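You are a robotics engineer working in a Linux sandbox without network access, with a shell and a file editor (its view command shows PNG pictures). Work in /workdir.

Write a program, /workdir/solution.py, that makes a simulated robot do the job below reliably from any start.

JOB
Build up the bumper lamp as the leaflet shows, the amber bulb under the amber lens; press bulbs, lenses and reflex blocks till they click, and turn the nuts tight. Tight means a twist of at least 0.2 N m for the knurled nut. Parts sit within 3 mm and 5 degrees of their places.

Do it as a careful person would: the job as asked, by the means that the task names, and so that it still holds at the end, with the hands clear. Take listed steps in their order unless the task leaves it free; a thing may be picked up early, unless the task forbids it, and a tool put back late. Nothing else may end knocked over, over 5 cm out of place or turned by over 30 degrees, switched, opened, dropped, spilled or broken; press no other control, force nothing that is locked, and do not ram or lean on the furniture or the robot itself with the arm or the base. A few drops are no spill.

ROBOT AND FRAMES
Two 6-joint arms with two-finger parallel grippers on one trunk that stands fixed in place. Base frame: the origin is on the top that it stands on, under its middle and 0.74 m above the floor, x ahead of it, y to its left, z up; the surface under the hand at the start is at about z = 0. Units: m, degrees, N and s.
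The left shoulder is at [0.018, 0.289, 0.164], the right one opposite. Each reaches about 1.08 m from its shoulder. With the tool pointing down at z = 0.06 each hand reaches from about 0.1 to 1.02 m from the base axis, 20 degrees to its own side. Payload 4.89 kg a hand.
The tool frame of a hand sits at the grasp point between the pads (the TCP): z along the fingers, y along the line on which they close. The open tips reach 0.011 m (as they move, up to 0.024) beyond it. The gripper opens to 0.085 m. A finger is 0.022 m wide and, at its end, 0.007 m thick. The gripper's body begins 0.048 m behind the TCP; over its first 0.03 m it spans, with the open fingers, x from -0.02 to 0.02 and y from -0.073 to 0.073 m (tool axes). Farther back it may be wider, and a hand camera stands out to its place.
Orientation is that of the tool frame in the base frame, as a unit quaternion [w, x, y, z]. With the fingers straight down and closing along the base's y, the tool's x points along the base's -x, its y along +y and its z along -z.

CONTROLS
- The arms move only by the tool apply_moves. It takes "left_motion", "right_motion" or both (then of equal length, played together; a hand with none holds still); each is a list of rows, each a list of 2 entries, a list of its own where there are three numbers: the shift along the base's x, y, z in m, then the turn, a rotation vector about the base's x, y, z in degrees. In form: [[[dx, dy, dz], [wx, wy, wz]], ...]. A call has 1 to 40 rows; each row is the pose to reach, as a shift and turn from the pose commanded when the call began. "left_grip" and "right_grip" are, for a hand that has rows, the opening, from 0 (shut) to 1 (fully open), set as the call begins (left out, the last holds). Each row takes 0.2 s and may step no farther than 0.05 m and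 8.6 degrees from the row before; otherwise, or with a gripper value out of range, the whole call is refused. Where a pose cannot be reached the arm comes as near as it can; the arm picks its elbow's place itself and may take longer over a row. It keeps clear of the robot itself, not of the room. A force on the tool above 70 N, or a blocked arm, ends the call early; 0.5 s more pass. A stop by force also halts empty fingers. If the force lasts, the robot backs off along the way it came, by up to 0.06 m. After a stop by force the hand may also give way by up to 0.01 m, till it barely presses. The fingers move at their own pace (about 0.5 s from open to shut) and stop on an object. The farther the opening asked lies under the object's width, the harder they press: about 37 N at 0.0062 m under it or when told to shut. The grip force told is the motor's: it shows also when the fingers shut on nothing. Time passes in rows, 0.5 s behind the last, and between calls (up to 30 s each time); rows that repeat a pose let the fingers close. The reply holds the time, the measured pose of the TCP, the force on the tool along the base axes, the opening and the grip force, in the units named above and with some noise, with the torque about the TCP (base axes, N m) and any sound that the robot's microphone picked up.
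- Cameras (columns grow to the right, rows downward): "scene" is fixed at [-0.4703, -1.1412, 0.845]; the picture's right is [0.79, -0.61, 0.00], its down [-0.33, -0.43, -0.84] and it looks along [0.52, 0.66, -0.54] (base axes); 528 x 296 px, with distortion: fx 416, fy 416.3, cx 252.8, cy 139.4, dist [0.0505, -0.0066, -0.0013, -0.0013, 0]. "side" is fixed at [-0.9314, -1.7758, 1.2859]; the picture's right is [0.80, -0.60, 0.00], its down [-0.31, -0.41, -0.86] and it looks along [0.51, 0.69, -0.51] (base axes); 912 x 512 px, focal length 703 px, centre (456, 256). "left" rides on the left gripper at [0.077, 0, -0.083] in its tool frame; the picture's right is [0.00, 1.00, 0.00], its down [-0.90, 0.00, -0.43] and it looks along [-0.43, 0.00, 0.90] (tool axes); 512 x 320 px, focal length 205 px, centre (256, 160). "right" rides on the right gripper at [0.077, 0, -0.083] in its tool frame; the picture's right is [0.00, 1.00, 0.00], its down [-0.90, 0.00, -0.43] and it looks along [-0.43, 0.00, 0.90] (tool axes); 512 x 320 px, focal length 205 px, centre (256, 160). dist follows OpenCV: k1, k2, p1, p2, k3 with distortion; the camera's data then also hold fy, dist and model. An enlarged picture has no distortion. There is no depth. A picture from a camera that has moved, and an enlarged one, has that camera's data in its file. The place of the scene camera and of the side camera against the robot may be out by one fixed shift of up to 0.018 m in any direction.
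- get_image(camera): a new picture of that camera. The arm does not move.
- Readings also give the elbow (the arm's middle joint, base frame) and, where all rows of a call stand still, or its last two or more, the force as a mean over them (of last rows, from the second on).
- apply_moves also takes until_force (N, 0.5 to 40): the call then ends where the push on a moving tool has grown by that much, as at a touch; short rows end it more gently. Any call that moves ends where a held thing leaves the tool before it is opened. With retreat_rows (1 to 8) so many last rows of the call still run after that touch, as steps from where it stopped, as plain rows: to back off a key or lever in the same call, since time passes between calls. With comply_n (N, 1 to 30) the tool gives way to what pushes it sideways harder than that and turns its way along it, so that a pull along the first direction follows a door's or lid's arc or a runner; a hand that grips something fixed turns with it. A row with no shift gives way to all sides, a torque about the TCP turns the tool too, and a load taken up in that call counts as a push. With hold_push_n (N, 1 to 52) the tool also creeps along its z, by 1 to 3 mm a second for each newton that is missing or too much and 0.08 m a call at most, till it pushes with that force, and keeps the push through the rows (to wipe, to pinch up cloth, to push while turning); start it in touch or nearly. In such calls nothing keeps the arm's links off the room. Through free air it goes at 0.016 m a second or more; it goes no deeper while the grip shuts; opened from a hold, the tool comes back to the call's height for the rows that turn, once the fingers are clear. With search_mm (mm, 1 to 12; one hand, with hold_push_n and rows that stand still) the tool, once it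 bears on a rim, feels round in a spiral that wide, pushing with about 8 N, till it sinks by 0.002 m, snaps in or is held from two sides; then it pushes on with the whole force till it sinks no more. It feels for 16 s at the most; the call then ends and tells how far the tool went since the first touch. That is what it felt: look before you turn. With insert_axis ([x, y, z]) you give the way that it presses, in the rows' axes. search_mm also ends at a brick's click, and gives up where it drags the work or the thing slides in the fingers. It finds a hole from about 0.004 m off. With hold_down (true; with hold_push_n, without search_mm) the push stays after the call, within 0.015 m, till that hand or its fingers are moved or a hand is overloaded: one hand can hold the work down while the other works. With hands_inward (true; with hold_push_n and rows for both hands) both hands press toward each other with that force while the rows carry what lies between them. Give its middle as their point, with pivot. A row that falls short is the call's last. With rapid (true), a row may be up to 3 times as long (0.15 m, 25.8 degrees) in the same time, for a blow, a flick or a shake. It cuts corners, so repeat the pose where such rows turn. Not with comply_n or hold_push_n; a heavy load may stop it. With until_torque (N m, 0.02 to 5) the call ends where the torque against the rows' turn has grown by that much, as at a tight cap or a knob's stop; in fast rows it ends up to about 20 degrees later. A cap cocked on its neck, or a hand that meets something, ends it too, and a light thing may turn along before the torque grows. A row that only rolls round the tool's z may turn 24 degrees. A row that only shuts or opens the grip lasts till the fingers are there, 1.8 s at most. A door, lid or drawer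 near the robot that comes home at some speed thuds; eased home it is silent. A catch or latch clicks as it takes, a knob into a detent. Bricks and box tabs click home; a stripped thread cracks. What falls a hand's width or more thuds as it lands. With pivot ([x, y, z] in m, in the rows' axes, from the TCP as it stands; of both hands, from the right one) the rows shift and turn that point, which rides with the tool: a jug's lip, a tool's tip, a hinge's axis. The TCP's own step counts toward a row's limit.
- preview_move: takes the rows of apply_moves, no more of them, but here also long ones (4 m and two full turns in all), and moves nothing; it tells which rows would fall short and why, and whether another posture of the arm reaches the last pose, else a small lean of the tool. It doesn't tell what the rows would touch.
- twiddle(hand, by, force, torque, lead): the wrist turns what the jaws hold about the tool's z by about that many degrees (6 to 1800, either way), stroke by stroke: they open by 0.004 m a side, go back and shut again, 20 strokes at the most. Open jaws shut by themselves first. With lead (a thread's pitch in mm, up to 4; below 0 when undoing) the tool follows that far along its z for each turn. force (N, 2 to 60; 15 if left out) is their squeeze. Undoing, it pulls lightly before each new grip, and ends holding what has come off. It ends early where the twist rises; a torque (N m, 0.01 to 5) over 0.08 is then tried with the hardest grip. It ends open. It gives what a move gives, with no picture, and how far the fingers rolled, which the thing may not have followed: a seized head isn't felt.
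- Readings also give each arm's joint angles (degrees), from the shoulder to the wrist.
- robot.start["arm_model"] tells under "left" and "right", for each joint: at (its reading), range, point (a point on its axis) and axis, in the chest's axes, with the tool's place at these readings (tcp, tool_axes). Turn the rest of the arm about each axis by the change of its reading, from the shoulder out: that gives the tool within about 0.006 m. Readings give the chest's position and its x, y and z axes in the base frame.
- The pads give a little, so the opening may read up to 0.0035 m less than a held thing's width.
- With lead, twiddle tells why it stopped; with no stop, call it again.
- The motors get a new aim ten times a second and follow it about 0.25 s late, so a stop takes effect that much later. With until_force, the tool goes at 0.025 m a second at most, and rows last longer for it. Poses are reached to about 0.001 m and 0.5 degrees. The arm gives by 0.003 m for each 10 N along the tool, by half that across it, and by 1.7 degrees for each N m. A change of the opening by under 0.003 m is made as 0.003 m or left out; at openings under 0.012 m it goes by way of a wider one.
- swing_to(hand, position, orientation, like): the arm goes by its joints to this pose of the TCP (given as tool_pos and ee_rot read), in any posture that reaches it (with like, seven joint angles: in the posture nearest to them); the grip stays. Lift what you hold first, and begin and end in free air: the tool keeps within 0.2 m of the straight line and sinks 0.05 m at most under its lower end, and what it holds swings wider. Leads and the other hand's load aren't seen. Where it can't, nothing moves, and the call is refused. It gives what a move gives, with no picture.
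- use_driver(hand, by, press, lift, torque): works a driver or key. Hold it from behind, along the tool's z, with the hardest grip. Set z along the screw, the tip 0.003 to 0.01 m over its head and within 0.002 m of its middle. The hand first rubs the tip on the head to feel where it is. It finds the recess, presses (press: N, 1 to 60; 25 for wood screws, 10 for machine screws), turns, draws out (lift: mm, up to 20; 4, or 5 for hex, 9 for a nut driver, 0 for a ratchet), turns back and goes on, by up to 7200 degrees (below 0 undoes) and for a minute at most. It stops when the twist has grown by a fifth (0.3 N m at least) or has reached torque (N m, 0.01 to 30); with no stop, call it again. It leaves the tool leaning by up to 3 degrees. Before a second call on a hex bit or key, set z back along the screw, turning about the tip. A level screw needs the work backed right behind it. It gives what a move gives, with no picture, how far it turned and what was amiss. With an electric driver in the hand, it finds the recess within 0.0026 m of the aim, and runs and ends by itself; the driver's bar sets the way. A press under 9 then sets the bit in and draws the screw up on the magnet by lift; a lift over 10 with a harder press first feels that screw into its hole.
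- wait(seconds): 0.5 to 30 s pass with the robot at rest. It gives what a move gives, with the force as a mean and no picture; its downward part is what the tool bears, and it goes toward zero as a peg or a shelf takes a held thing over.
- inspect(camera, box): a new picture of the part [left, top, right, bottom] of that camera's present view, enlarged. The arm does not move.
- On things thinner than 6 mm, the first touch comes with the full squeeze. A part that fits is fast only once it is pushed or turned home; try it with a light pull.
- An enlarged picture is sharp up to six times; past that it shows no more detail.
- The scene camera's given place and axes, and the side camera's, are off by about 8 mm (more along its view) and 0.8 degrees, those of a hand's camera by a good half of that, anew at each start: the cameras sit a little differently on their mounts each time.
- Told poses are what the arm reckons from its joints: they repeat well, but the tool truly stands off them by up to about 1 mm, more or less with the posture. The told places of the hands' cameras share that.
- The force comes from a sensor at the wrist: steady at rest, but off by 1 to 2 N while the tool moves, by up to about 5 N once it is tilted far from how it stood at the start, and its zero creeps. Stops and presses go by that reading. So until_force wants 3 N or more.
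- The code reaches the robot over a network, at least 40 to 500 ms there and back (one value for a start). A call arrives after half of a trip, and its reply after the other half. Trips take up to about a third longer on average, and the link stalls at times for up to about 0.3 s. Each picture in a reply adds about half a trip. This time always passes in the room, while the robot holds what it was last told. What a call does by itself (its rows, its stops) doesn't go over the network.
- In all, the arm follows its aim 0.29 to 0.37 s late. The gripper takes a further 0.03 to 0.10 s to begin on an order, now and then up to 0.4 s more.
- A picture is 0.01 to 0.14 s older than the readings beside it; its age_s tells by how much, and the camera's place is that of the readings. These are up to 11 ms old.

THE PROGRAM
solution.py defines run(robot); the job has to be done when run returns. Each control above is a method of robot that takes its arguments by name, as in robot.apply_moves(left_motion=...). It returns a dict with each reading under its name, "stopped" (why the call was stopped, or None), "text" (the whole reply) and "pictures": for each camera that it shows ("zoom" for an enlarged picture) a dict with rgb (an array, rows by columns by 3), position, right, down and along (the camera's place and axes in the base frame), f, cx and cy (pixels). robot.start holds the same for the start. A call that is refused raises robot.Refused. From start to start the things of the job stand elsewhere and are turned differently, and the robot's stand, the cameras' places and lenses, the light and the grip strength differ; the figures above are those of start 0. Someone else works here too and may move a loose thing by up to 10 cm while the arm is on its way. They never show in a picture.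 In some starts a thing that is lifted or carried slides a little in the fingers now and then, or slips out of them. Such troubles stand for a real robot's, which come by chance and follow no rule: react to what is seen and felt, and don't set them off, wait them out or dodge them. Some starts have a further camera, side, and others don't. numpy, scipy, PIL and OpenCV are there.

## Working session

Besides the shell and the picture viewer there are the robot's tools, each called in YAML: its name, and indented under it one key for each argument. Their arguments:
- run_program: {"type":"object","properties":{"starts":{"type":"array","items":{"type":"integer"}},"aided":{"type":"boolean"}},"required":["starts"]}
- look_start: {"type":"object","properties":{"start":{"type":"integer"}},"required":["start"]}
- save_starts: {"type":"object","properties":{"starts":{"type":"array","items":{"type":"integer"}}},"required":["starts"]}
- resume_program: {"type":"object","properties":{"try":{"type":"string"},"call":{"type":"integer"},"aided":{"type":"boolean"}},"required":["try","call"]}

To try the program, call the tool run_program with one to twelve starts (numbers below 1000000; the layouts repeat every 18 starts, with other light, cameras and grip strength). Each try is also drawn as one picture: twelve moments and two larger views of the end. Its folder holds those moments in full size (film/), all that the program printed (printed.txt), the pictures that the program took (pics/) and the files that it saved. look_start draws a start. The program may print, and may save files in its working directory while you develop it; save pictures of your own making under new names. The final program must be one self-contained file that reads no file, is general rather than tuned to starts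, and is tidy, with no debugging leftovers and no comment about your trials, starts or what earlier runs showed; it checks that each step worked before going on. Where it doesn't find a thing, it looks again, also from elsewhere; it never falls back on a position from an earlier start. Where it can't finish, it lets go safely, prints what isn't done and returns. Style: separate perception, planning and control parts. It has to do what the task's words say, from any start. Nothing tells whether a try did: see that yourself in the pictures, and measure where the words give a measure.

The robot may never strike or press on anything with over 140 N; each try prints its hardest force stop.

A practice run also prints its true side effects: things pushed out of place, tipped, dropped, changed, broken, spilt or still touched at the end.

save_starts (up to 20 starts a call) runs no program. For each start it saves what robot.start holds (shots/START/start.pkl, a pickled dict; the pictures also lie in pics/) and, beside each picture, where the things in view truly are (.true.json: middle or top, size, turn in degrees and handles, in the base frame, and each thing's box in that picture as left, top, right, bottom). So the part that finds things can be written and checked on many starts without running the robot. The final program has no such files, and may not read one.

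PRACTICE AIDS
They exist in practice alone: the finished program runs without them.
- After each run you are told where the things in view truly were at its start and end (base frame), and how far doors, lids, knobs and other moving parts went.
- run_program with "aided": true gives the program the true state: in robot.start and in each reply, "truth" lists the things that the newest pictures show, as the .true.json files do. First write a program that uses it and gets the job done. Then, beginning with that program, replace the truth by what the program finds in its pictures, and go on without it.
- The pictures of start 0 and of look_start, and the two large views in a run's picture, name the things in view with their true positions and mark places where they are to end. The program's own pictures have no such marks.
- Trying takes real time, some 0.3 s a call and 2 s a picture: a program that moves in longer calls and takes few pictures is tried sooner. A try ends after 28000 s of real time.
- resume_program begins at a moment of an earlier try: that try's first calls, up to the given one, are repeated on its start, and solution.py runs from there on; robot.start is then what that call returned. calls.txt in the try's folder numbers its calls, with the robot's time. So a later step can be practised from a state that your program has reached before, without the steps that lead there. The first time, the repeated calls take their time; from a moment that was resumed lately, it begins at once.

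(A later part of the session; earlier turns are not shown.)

```bash
cd /workdir && ls && wc -l src/*.py exp/*.py && cat build.py && cat src/00_head.py src/10_shape.py
```

```text
build.py
exp
lib.py
pics
runs
shots
solution.py
src
start0
tmp
  132 src/00_head.py
  203 src/10_shape.py
  147 src/20_picture.py
  133 src/25_edges.py
  142 src/30_find.py
  127 src/40_kin.py
  118 src/45_space.py
   35 src/50_world.py
  104 src/60_control.py
   69 src/65_rig.py
  109 src/70_scout.py
   32 exp/close.py
   26 exp/common.py
   16 exp/explore.py
   24 exp/selfcol.py
   20 exp/survey.py
 1437 total
import sys,glob
# usage: build.py [extra files...]   (extra files are appended; they may redefine run)
src=sorted(glob.glob('/workdir/src/*.py'))
txt=''.join(open(f).read() for f in src)
open('/workdir/lib.py','w').write(txt)
if len(sys.argv)>1 and sys.argv[1]=='lib': sys.exit()
for f in sys.argv[1:]: txt+='\n\n'+open(f).read()
open('/workdir/solution.py','w').write(txt)
compile(txt,'solution.py','exec')
"""Builds up the rear bumper lamp: reflectors, bulbs, lenses, reflex blocks, bezel and nuts.

The file has five parts: geometry, part models, perception, planning and control; the job
itself comes last. Lengths are in metres, angles in degrees, poses are 4 x 4 matrices.
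"""
import functools
import itertools
from dataclasses import dataclass, field

import cv2
import numpy as np
from scipy import ndimage
from scipy.optimize import least_squares
from scipy.spatial import ConvexHull
from scipy.spatial.transform import Rotation

MM = 0.001
HANDS = ("left", "right")
X, Y, Z = np.eye(3)


class Trouble(Exception):
    """A step did not work out; the text says what was seen or felt."""


# ======================================================================================
# Geometry
# ======================================================================================

def pose(rot=None, at=(0, 0, 0)):
    out = np.eye(4)
    if rot is not None:
        out[:3, :3] = rot
    out[:3, 3] = at
    return out


def shift(*vector):
    return pose(at=np.ravel(vector))


def turn(axis, degrees):
    return pose(Rotation.from_rotvec(np.asarray(axis, float) * degrees, degrees=True).as_matrix())


def inverse(p):
    return pose(p[:3, :3].T, -p[:3, :3].T @ p[:3, 3])


def carry(p, points):
    """Points given in the frame p, expressed in its parent frame."""
    return np.asarray(points) @ p[:3, :3].T + p[:3, 3]


def unit(v):
    return v / np.maximum(np.linalg.norm(v, axis=-1, keepdims=True), 1e-12)


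def rotvec(rot):
    return Rotation.from_matrix(rot).as_rotvec(degrees=True)


def from_step(step):
    """The pose of a step: three shifts, then a rotation vector."""
    return pose(Rotation.from_rotvec(step[3:], degrees=True).as_matrix(), step[:3])


def to_step(p):
    return np.r_[p[:3, 3], rotvec(p[:3, :3])]


def nudge(p, step):
    """The pose p shifted along, and turned on the spot about, its parent's axes."""
    return pose(from_step(step)[:3, :3] @ p[:3, :3], p[:3, 3] + step[:3])


def step_between(a, b):
    """The step by which nudge takes a to b."""
    return np.r_[b[:3, 3] - a[:3, 3], rotvec(b[:3, :3] @ a[:3, :3].T)]


def gap_between(a, b):
    """How far apart two poses are: (metres, degrees)."""
    step = step_between(a, b)
    return np.linalg.norm(step[:3]), np.linalg.norm(step[3:])


def line_of_poses(a, b, stride, swing):
    """Evenly spaced poses from a (left out) to b."""
    far, angle = gap_between(a, b)
    count = max(1, int(np.ceil(max(far / stride, angle / swing))))
    step = step_between(a, b)
    return [nudge(a, step * k / count) for k in range(1, count + 1)]


def angle_between(u, v):
    return np.degrees(np.arccos(np.clip(unit(u) @ unit(v), -1, 1)))


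def corners(half, centre=(0, 0, 0)):
    return np.array(list(itertools.product((-1, 1), repeat=3))) * np.asarray(half) + centre


def ring(radius, z, count=32):
    a = np.arange(count) * 2 * np.pi / count
    return np.c_[radius * np.cos(a), radius * np.sin(a), np.full(count, z)]


def rectangle(half_x, half_y, z, centre=(0, 0)):
    return np.array([[centre[0] + i * half_x, centre[1] + j * half_y, z]
                     for i, j in ((1, 1), (-1, 1), (-1, -1), (1, -1))], float)


def rounded(half_x, half_y, radius, z):
    arc = ring(radius, z, 16) @ turn(Z, 11.25)[:3, :3].T
    radius *= np.cos(np.radians(11.25))
    return arc + np.sign(arc) * [half_x - radius, half_y - radius, 0]


def level_grid(reach, stride):
    """Level shifts within a circle, nearest first."""
    steps = np.arange(-round(reach / stride), round(reach / stride) + 1) * stride
    grid = np.array([[x, y, 0] for x in steps for y in steps if np.hypot(x, y) <= reach + stride / 2])
    return grid[np.argsort(np.linalg.norm(grid, axis=1), kind="stable")]


DOWN = pose(np.diag([-1.0, 1.0, -1.0]))


def tool_at(at, yaw=0.0, lean=0.0):
    """A tool pose: fingers down, the wrist leaning away from the camera's side by lean."""
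    return shift(at) @ turn(Z, yaw) @ turn(Y, lean) @ DOWN


# ======================================================================================
# Models of the things (sizes in this part are in millimetres)
# ======================================================================================

ANY, LIGHT, DARK = np.zeros(3), np.full(3, 1 / 3), np.full(3, -1 / 3)
REDDISH, YELLOWISH, BLUISH = np.array([1, -0.5, -0.5]), np.array([0.8, 0.2, -1]), np.array([-1, 0.2, 0.8])
WARM = np.array([0.9, 0.2, -0.3])


class Shape:
    """The edges by which a thing is seen. An edge's tone tells how its inner side differs in colour."""

    def __init__(self, middle=0.0):
        self.origin = middle * Z
        self.edges = np.zeros((0, 6, 3))  # start, end, the two faces' normals, inward, tone
        self.creases = np.zeros(0, bool)
        self.solids = []

    def _add(self, start, end, first, second, inward, tone, creases):
        columns = (start - self.origin) * MM, (end - self.origin) * MM, first, second, inward, tone
        self.edges = np.r_[self.edges, np.stack(np.broadcast_arrays(*columns), axis=1)]
        self.creases = np.r_[self.creases, np.full(len(start), creases)]
        return self

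    def solid(self, points):
        """A convex piece that hides what lies behind it."""
        self.solids.append(np.unique(ConvexHull((points - self.origin) * MM).equations.round(7), axis=0))
        return self

    def outline(self, points, tone):
        """The outline of a convex piece, from whichever side it is seen."""
        hull = ConvexHull(points)
        face, corner = np.nonzero(hull.neighbors > np.arange(len(hull.simplices))[:, None])
        first, second = hull.equations[face, :3], hull.equations[hull.neighbors[face, corner], :3]
        bent = np.sum(first * second, axis=1) < 0.99999
        start, end = (points[hull.simplices[face, (corner + k) % 3]][bent] for k in (1, 2))
        return self._add(start, end, first[bent], second[bent], -unit(first + second)[bent], tone, False)

    def body(self, points, tone):
        return self.outline(points, tone).solid(points)

    def window(self, points, facing, tone):
        """The rim of an opening that one looks through."""
        following = np.roll(points, -1, axis=0)
        walls = unit(np.cross(Z, following - points))
        return self._add(points, following, facing, walls, -unit(facing + walls), tone, False)

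    def lines(self, start, end, facing):
        return self._add(start, end, facing, facing, unit(np.cross(facing, end - start)), ANY, True)

    def loop(self, points, facing, tone=ANY):
        """A flat closed line that shows from the side it is facing."""
        following = np.roll(points, -1, axis=0)
        inward = unit(np.cross(facing, following - points))
        inward *= np.sign(np.sum(inward * (points.mean(axis=0) - points)))
        return self._add(points, following, facing, facing, inward, tone, True)


def block_of(half_x, half_y, low, high, centre=(0, 0)):
    return np.r_[rectangle(half_x, half_y, low, centre), rectangle(half_x, half_y, high, centre)]


def box_of(points):
    low, high = points.min(axis=0) * MM, points.max(axis=0) * MM
    return shift((low + high) / 2), (high - low) / 2


@dataclass(eq=False)
class Kind:
    """A sort of thing: how it looks, the boxes that it fills and the ways in which it can lie."""
    name: str
    colour: str
    shape: Shape
    boxes: list
    rests: list = field(default_factory=lambda: [np.eye(4)])
    yaws: range = range(0, 180, 10)

    @property
    def half(self):
        return np.max([np.abs(carry(at, corners(half))).max(axis=0) for at, half in self.boxes], axis=0)


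@dataclass(eq=False)
class Thing:
    kind: Kind
    pose: np.ndarray
    fitted: bool = False

    @property
    def at(self):
        return self.pose[:3, 3]

    def boxes(self):
        return [(self.pose @ at, half) for at, half in self.kind.boxes]

    def corners(self, margin=0.0):
        return np.concatenate([carry(at, corners(half + margin)) for at, half in self.boxes()])


def boxy_part(name, colour, shape, size):
    """A part whose origin is its middle and that can lie on any face; the first rest is upright."""
    half = np.array(size) * MM / 2
    rests = [shift(half[2] * Z), shift(half[1] * Z) @ turn(X, 90), shift(half[0] * Z) @ turn(Y, 90)]
    return Kind(name, colour, shape, [(np.eye(4), half)], rests)


def reflector():
    shape = Shape(10.25).outline(np.r_[block_of(25.8, 17.5, 0, 19.1), rectangle(24.7, 16.4, 20.5)], ANY)
    rings = [rectangle(25.8, 17.5, 0), rectangle(25.8, 17.5, 19.1), rectangle(24.7, 16.4, 20.5),
             rectangle(23.35, 14.9, 20.5), rectangle(11.5, 7.05, 7.4), rectangle(11.5, 7.05, 0)]
    for k in range(4):
        shape.solid(np.concatenate([points[[k - 1, k]] for points in rings]))
    shape.loop(rings[3], Z).lines(rings[3], rings[4], Z).loop(rings[4], Z).loop(rings[5], -Z, DARK)
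    kind = boxy_part("reflector", "grey", shape, (51.6, 35, 20.5))
    kind.rests.append(kind.rests[0] @ turn(X, 180))
    return kind


def bulb(name, colour, tone):
    profile = ((5.5, 14), (8.9, 18), (9.95, 22), (9.95, 35), (8.1, 39.1), (5.3, 41.1), (1, 42))
    shape = Shape(21).body(np.r_[rectangle(6.8, 1.8, 0), block_of(8, 3, 1.2, 13.9)], DARK)
    shape.body(np.concatenate([ring(radius, z, 20) for radius, z in profile]), tone)
    rests = [shift(0.01 * Z) @ turn(Y, 90) @ turn(Z, roll) for roll in (-15, 15, -45, 45, 90)]
    boxes = [box_of(block_of(10, 10, -7, 21)), box_of(block_of(8, 3, -21, -7))]
    return Kind(name, colour, shape, boxes, rests, range(0, 360, 12))


def lens(colour, tone):
    top = [rounded(26 + 4 * np.cos(a), 17.6 + 4 * np.cos(a), 4 * np.cos(a) + 0.01, 48.2 + 4 * np.sin(a))
           for a in np.radians([0, 30, 60, 90])]
    shape = Shape(26.5).body(np.concatenate(top + [rounded(30, 21.6, 4, 3.6), rounded(28.9, 20.5, 2.9, 0.8)]), tone)
    return boxy_part(colour + " lens", colour, shape, (60, 43.2, 53))


def reflex_block():
    shape = Shape(13).body(np.r_[block_of(11, 21.45, 0, 24.5), rectangle(9.3, 19.75, 26.2)], REDDISH)
    return boxy_part("reflex block", "red", shape, (22, 43, 26))


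def nut():
    points = np.r_[ring(12, 0), ring(12.95, 1), ring(12.95, 15), ring(12, 16)]
    shape = Shape(8).body(points, YELLOWISH).loop(ring(3.6, 16, 12), Z, DARK).loop(ring(3.6, 0, 12), -Z, DARK)
    return Kind("nut", "brass", shape, [box_of(block_of(13, 13, -8, 8))], [shift(0.008 * Z)], range(1))


def bezel():
    shape = Shape(5.75).outline(np.r_[rounded(167.8, 28.9, 6, 0.2), rounded(167.8, 28.9, 6, 11.3)], DARK)
    pieces = []
    for side, z in ((-1, 0.2), (1, 11.3)):
        shape.window(rectangle(121.8, 22.55, z), side * Z, DARK)
        shape.loop(ring(4, 11.3, 12) + 150 * side * X, Z, DARK)
        pieces += [block_of(165, 3.15, 0.2, 11.3, (0, 25.75 * side)), block_of(23, 27, 0.2, 11.3, (144.8 * side, 0))]
    for piece in pieces:
        shape.solid(piece)
    boxes = [box_of(piece - shape.origin) for piece in pieces]
    return Kind("bezel", "black", shape, boxes, [shift(0.015 * Z)], range(0, 180, 3))


BAYS, END_BAYS, STUDS = (-64, 0, 64), (-109, 109), (-150, 150)
FLOOR, RIM, SOCKET_TOP, STUD_TOP, STRIP_PLACE = 25, 30.2, 37.5, 55, (37.5, 11.1)


def housing():
    shape = Shape().body(block_of(168, 28.9, 11.1, RIM), DARK).loop(rectangle(121.7, 23.05, RIM), Z)
    shape.loop(rectangle(189.7, 50.45, 11.1, (0, 6.5)), Z).solid(block_of(189.7, 50.45, 0, 11, (0, 6.5)))
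    pieces = [block_of(190, 51, 0, 11, (0, 6.5)), block_of(168, 29, 0, RIM), block_of(187, 19, 0, 25)]
    for x in BAYS:
        shape.loop(rectangle(11.1, 6.7, SOCKET_TOP, (x, 0)), Z, LIGHT)
        shape.loop(rectangle(8.3, 3.3, SOCKET_TOP - 0.2, (x, 0)), Z, DARK)
        shape.loop(rectangle(26.1, 4.6, STRIP_PLACE[1], (x, STRIP_PLACE[0])), Z, X)
        pieces.append(block_of(11.5, 7, FLOOR, SOCKET_TOP + 0.5, (x, 0)))
    for x in STUDS:
        shape.body(np.r_[ring(2.9, RIM, 12), ring(2.9, STUD_TOP, 12)] + x * X, LIGHT)
        pieces.append(block_of(3, 3, RIM, STUD_TOP, (x, 0)))
    return Kind("housing", "dark", shape, [box_of(piece) for piece in pieces], yaws=range(0, 360, 3))


def leaflet():
    face = np.array([[210, -96.5, 0], [210, 57, 265], [-210, 57, 265], [-210, -96.5, 0]])
    slope = np.degrees(np.arctan2(153.5, 265))
    shape = Shape().loop(face, turn(X, -slope)[:3, :3] @ -Y, WARM).solid(np.r_[face, rectangle(210, 96.5, 0)])
    slab = shift(face.mean(axis=0) * MM) @ turn(X, -slope) @ shift(0.03 * Y), np.array([213, 33, 153]) * MM
    return Kind("leaflet", "white", shape, [slab, box_of(block_of(213, 25, 0, 268, (0, 75)))])


def prop(name, colour, tone, pieces):
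    shape = Shape()
    for piece in pieces:
        shape.body(piece, tone)
    return Kind(name, colour, shape, [box_of(piece) for piece in pieces], yaws=range(0, 180, 5))


REFLECTOR, BLOCK, NUT, BEZEL, HOUSING, LEAFLET = reflector(), reflex_block(), nut(), bezel(), housing(), leaflet()
CLEAR_BULB, AMBER_BULB = bulb("clear bulb", "white", LIGHT), bulb("amber bulb", "amber", YELLOWISH)
LENSES = {"white": lens("white", LIGHT), "red": lens("red", REDDISH), "amber": lens("amber", YELLOWISH)}
KIT = {REFLECTOR: 3, CLEAR_BULB: 2, AMBER_BULB: 1, **dict.fromkeys(LENSES.values(), 1), BLOCK: 2, NUT: 2}
PROPS = (prop("parts box", "brown", YELLOWISH, [block_of(110, 60, 0, 100)]),
         prop("bulb stand", "blue", BLUISH, [block_of(74.5, 24, 0, 4)]
              + [block_of(12.5, 8, 4, 16, (x, 0)) for x in (-50, 0, 50)]),
         prop("bezel rest", "brown", YELLOWISH, [block_of(101, 9, 0, 2)]
              + [block_of(6.5, 37.5, 0, 12, (x, 0)) for x in (-101, 101)]))
```

```bash
cd /workdir && cat src/20_picture.py src/25_edges.py
```

```text
# ======================================================================================
# Perception: pictures
# ======================================================================================

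WIDE_SIZE = np.array([512, 320])
CAMERA_MOUNT = pose(Rotation.from_euler("xyz", [-25.5, 0, 90], degrees=True).as_matrix(), [0.0768, 0, -0.0836])


def behind_solids(points, eye, solids, slack):
    """Which points are hidden from the eye by convex solids that are shrunk by slack."""
    hidden = np.zeros(len(points), bool)
    for planes in solids:
        slope = (eye - points) @ planes[:, :3].T
        slope[np.abs(slope) < 1e-12] = 1e-12
        cross = -(points @ planes[:, :3].T + planes[:, 3] + slack) / slope
        enter = np.where(slope < 0, cross, 0).max(axis=1).clip(0)
        leave = np.where(slope > 0, cross, 1).min(axis=1).clip(None, 1)
        hidden |= enter < leave
    return hidden


@functools.cache
def finger_solids(opening):
    """The gripper as convex pieces in the tool frame, for an opening in millimetres."""
    tip, half, hand = fingertip(opening * MM) / MM, opening / 2, Shape()
    for side in (-1, 1):
        hand.solid(corners([11, 3.8, 20], [0, side * (half + 3.8), tip - 20]))
        hand.solid(np.r_[corners([19.5, 9, 7], [0, side * (half + 6), tip - 46]),
                         corners([14, 8, 8], [0, side * (half + 26), tip - 50]),
                         corners([19.5, 30, 8], [0, side * 36, -85])])
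    return hand.solid(corners([20, 40, 30], [0, 0, -78])).solids


class View:
    """What a hand's camera can see from one posture of the robot."""

    def __init__(self, camera, focal, tool, opening, rods):
        self.pose, self.f, self.tool, self.opening, self.rods = camera, focal, tool, opening, rods
        self.size, self.centre = WIDE_SIZE, WIDE_SIZE / 2 - 0.5

    @property
    def eye(self):
        return self.pose[:3, 3]

    def project(self, points):
        local = (points - self.eye) @ self.pose[:3, :3]
        return local[..., :2] / np.maximum(local[..., 2:], 1e-3) * self.f + self.centre

    def on_level(self, pixels, height):
        flat = (np.asarray(pixels, float) - self.centre) / self.f
        rays = np.concatenate([flat, np.ones_like(flat[..., :1])], axis=-1) @ self.pose[:3, :3].T
        return self.eye + rays * (height - self.eye[2]) / rays[..., 2:]

    def scale(self, point):
        """Pixels for each metre at that point."""
        return self.f / ((point - self.eye) @ self.pose[:3, 2])

    def shows(self, points, others=()):
        """Which points are in the picture and hidden neither by the robot nor by other things."""
        pixels = self.project(points)
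        seen = np.all((pixels >= 2) & (pixels <= self.size - 3), axis=1)
        seen &= (points - self.eye) @ self.pose[:3, 2] > 0.01
        into = inverse(self.tool)
        fingers = finger_solids(round(self.opening / MM))
        seen[seen] = ~behind_solids(carry(into, points[seen]), carry(into, self.eye), fingers, -0.0012)
        for thing in others:
            outline = self.project(thing.corners(0.002))
            near = seen & np.all((pixels >= outline.min(axis=0)) & (pixels <= outline.max(axis=0)), axis=1)
            if near.any():
                into = inverse(thing.pose)
                seen[near] = ~behind_solids(carry(into, points[near]), carry(into, self.eye),
                                            thing.kind.shape.solids, -0.0001)
        if seen.any():
            seen[seen] = self._past_rods(points[seen] - self.eye)
        return seen

    def _past_rods(self, sights):
        starts, ends, radii = self.rods
        counts = (np.linalg.norm(ends - starts, axis=1) / radii * 1.5).astype(int) + 2
        beads = np.concatenate([np.linspace(*rod) for rod in zip(starts, ends, counts)]) - self.eye
        ahead = beads @ self.pose[:3, 2] > 0
        beads, radii = beads[ahead], np.repeat(radii, counts)[ahead]
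        length, along = np.sum(sights * sights, axis=1)[:, None], sights @ beads.T
        t = np.clip(along / length, 0, 1)
        return np.all(np.sum(beads * beads, axis=1) - 2 * t * along + t * t * length > radii ** 2, axis=1)


class Picture(View):
    """A picture from a hand's camera. The camera's told place is corrected by the fix."""

    def __init__(self, data, fix, hand, tool, opening, rods):
        axes = Rotation.from_matrix(np.c_[data["right"], data["down"], data["along"]]).as_matrix()
        self.told = pose(axes, data["position"])
        super().__init__(self.told @ fix, data["f"], tool, opening, rods)
        self.hand, self.rgb = hand, np.asarray(data["rgb"])
        self.size, self.centre = np.array(self.rgb.shape[1::-1]), np.array([data["cx"], data["cy"]]) - 0.5
        self.smooth = cv2.GaussianBlur(self.rgb.astype(np.float32), (0, 0), 0.8)

    def pixels(self, stride=1):
        return np.stack(np.meshgrid(*(np.arange(stride // 2, n, stride) for n in self.size)), axis=-1)

    def covered(self, things, margin=0.0):
        """The pixels that the things' boxes cover."""
        mask = np.zeros(self.rgb.shape[:2], np.uint8)
        for thing in things:
            for at, half in thing.boxes():
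                points = carry(at, corners(half + margin))
                if np.any((points - self.eye) @ self.pose[:3, 2] > 0.01):
                    hull = cv2.convexHull(self.project(points).clip(-2e4, 2e4).round().astype(np.int32))
                    cv2.fillConvexPoly(mask, hull, 1)
        return mask > 0

    def open_pixels(self, within=None):
        """The pixels that look past the robot at the bench's level, and into a box if one is given."""
        grid = self.pixels(4)
        points = self.on_level(grid, 0).reshape(-1, 3)
        seen = self.shows(points) & (box_distance(points, within) < 0 if within else True)
        seen = cv2.erode(seen.reshape(grid.shape[:2]).astype(np.uint8), np.ones((3, 3), np.uint8))
        return cv2.resize(seen, tuple(self.size.tolist()), interpolation=cv2.INTER_NEAREST) > 0

    def colours(self, bench):
        """Masks by colour, judged against the shade of the pixels that mostly show the bench."""
        u, v = np.moveaxis(self.pixels() / 256 - [1, 0.6], -1, 0).astype(np.float32)
        terms, light = np.stack([np.ones_like(u), u, v, u * u, u * v, v * v], axis=-1), np.log(self.smooth + 2)
        picked = bench[::4, ::4] if bench[::4, ::4].sum() > 100 else np.ones_like(bench[::4, ::4])
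        some_terms, some_light = terms[::4, ::4][picked], light[::4, ::4][picked]
        miss = some_light - np.percentile(some_light, 55, axis=0)
        for width in (0.2, 0.12, 0.08):
            plain = np.abs(miss).max(axis=1) <= max(width, np.percentile(np.abs(miss).max(axis=1), 10))
            rows = some_terms[plain]
            shade = np.linalg.solve(rows.T @ rows + np.diag([0, 3, 3, 10, 10, 10]), rows.T @ some_light[plain])
            miss = some_light - some_terms @ shade
        hue, strength, value = cv2.split(cv2.cvtColor(np.exp(light - terms @ shade).astype(np.float32),
                                                      cv2.COLOR_RGB2HSV))
        plain, strong = strength < 0.25, (strength > 0.55) & (value > 0.25)
        return {"red": strong & ((hue < 10) | (hue > 345)),
                "amber": strong & (hue > 14) & (hue < 33) & (value > 0.7),
                "brass": strong & (hue > 35) & (hue < 52),
                "brown": ~plain & (strength < 0.6) & (hue > 25) & (hue < 36),
                "blue": strong & (hue > 195) & (hue < 235),
                "white": plain & (value > 1.2),
                "grey": plain & ((value < 0.7) | (value > 1.25)),
                "dark": plain & (value < 0.7),
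                "black": (strength < 0.4) & (value < 0.42),
                "odd": (strength > 0.35) | (value < 0.62) | (value > 1.22)}


# ======================================================================================
# Perception: fitting a model's edges to pictures
# ======================================================================================

def edge_points(shape, at, picture, count):
    """Evenly spread points on the edges that face the camera: (points, image normals pointing in, tones)."""
    start, end, first, second, inward, tone = shape.edges.transpose(1, 0, 2)
    eye = carry(inverse(at), picture.eye)
    fronts = [np.sum((eye - start) * normal, axis=1) > 0 for normal in (first, second)]
    shown = np.nonzero((fronts[0] != fronts[1]) | (shape.creases & fronts[0]))[0]
    run = picture.project(carry(at, end[shown])) - picture.project(carry(at, start[shown]))
    if len(shown) == 0:
        return np.zeros((0, 3)), np.zeros((0, 2)), np.zeros((0, 3))
    lengths = np.linalg.norm(run, axis=1)
    total = np.cumsum(lengths)
    marks = (np.arange(count) + 0.5) / count * total[-1]
    index = np.searchsorted(total, marks)
    edge, t = shown[index], 1 - (total[index] - marks) / lengths[index]
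    local = start[edge] + t[:, None] * (end - start)[edge]
    points = carry(at, local)
    normals = unit(run[index]) @ [[0, 1], [-1, 0]]
    inside = picture.project(carry(at, local + 1e-4 * inward[edge])) - picture.project(points)
    normals *= np.where(np.sum(inside * normals, axis=1) < 0, -1, 1)[:, None]
    keep = ~behind_solids(local, eye, shape.solids, 0.00015)
    return points[keep], normals[keep], tone[edge][keep]


def contrast(slopes, tones):
    """How strongly colour slopes (..., 3) speak for edges of those tones."""
    return np.where(np.any(tones != 0, axis=-1), np.sum(slopes * tones, axis=-1),
                    0.7 * np.sqrt(np.mean(slopes ** 2, axis=-1)))


def look_up(image, pixels, border=cv2.BORDER_CONSTANT):
    flat = pixels.reshape(len(pixels), -1, 2).astype(np.float32)
    found = cv2.remap(image, flat, None, cv2.INTER_LINEAR, borderMode=border)
    return found.reshape(pixels.shape[:-1] + image.shape[2:])


def edge_offsets(picture, pixels, normals, tones, reach):
    """How far along each normal the picture's edge lies (pixels), and how clear it is (0 to 1)."""
    steps = np.arange(-int(reach) - 3, int(reach) + 4)
    across = normals @ [[0, 1], [-1, 0]]
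    grid = (pixels[:, None, None] + steps[:, None, None] * normals[:, None, None]
            + np.array([-2, 0, 2])[:, None] * across[:, None, None])
    profile = look_up(picture.smooth, grid, cv2.BORDER_REPLICATE).mean(axis=2)
    strength = contrast((profile[:, 2:] - profile[:, :-2]) / 2, tones[:, None])
    before, middle, after = strength[:, :-2], strength[:, 1:-1], strength[:, 2:]
    peaks = np.where((middle >= before) & (middle > after), np.clip(middle, 0, None), 0)
    best = np.argmax(peaks ** 0.7 * np.exp(-(steps[2:-2] / (reach + 1)) ** 2), axis=1)
    rows = np.arange(len(pixels))
    b, m, a = before[rows, best], middle[rows, best], after[rows, best]
    fine = np.clip(0.5 * (a - b) / np.maximum(2 * m - a - b, 1e-6), -0.5, 0.5)
    peak = peaks[rows, best]
    return steps[2:-2][best] + fine, peak ** 2 / (peak ** 2 + 2.0 ** 2)


@dataclass
class Fit:
    """A fitted pose, the share of the visible edges that the pictures bear out, and how sure it is."""
    pose: np.ndarray
    score: float = 0.0
    seen: float = 0.0
    spread: np.ndarray = field(default_factory=lambda: np.eye(6))


def fit_edges(shape, start, pictures, freedom, reach=3 * MM, others=(), frame=np.eye(3), looseness=0.4 * MM):
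    """Moves a model from its start until its edges lie on the pictures' edges.

    freedom tells how far the pose may be off: three shifts and three turns along the frame's axes.
    Where there are several pictures, each may be off on its own by about the looseness.
    """
    axes = np.kron(np.eye(2), frame)
    size, count = 6 + 2 * len(pictures), 240
    prior = np.eye(size) / (looseness if len(pictures) > 1 else 1e-6) ** 2
    prior[:6, :6] = axes @ np.diag(1 / np.square(freedom)) @ axes.T
    at, slips, fit = start, np.zeros((len(pictures), 2)), Fit(start)
    for span in np.r_[np.geomspace(reach, 0.5 * MM, 7), 0.4 * MM, 0.4 * MM]:
        rows, misses, weights, scales = [], [], [], []
        for k, picture in enumerate(pictures):
            points, normals, tones = edge_points(shape, at, picture, count)
            seen = picture.shows(points, others)
            if not seen.any():
                continue
            points, normals, tones = points[seen], normals[seen], tones[seen]
            scale, pixels = picture.scale(points)[:, None], picture.project(points)
            typical = float(np.median(scale))
            offsets, clear = edge_offsets(picture, pixels + slips[k] * typical, normals, tones,
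                                          max(2.0, span * typical))
            lean = -np.sum(normals * (pixels - picture.centre), axis=1) / picture.f
            pull = np.c_[normals, lean] @ picture.pose[:3, :3].T * scale
            row = np.zeros((len(points), size))
            row[:, :6] = np.c_[pull, np.radians(np.cross(points - at[:3, 3], pull))]
            row[:, 6 + 2 * k:8 + 2 * k] = normals * typical
            rows.append(row), misses.append(offsets), weights.append(clear)
            scales.append(np.full(len(points), typical))
        if sum(map(len, rows)) < 12:
            return Fit(start)
        rows, misses, weights, scales = map(np.concatenate, (rows, misses, weights, scales))
        moved, change = np.r_[step_between(start, at), slips.ravel()], np.zeros(size)
        for narrowing in (1, 0.6, 0.4, 0.4):
            width = np.maximum(0.7, narrowing * span * scales)
            trust = weights / (1 + ((misses - rows @ change) / width) ** 2) ** 2 / (4 * width ** 2)
            normal = rows.T @ (rows * trust[:, None]) + prior
            change = np.linalg.solve(normal, rows.T @ (trust * misses) - prior @ moved)
        at, slips = nudge(at, change[:6]), slips + change[6:].reshape(-1, 2)
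        close = np.abs(misses - rows @ change) < np.maximum(1.0, 0.3 * MM * scales)
        fit = Fit(at, float(np.mean(weights * close)), len(rows) / count, np.linalg.inv(normal)[:6, :6])
    return fit


def scan_edges(shape, poses, shifts, pictures, masks, keep=1, count=90):
    """Tries every pose at every shift and returns those with the best colour slopes under their edges."""
    scores, counts = np.zeros((2, len(poses), len(shifts)))
    for picture, mask in zip(pictures, masks):
        scale = picture.f / np.linalg.norm(poses[0][:3, 3] - picture.eye)
        blur = max(0.8, 0.6 * np.linalg.norm(shifts[1]) * scale)
        slopes = np.gradient(cv2.GaussianBlur(picture.smooth, (0, 0), blur), axis=(1, 0))
        slopes, mask = np.concatenate(slopes, axis=2) * blur, mask.astype(np.float32)
        for k, at in enumerate(poses):
            points, normals, tones = edge_points(shape, at, picture, count)
            if len(points) == 0:
                continue
            pixels = picture.project(points[:, None] + shifts)
            found, weights = look_up(slopes, pixels), look_up(mask, pixels)
            across = found[..., :3] * normals[:, None, :1] + found[..., 3:] * normals[:, None, 1:]
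            strength = contrast(across, tones[:, None])
            scores[k] += np.sum(weights * strength / (np.abs(strength) + 6), axis=0)
            counts[k] += weights.sum(axis=0)
    scores /= counts + 0.3 * count * np.sqrt(len(pictures))
    return [shift(shifts[np.argmax(scores[k])]) @ poses[k] for k in np.argsort(-scores.max(axis=1))[:keep]]
```

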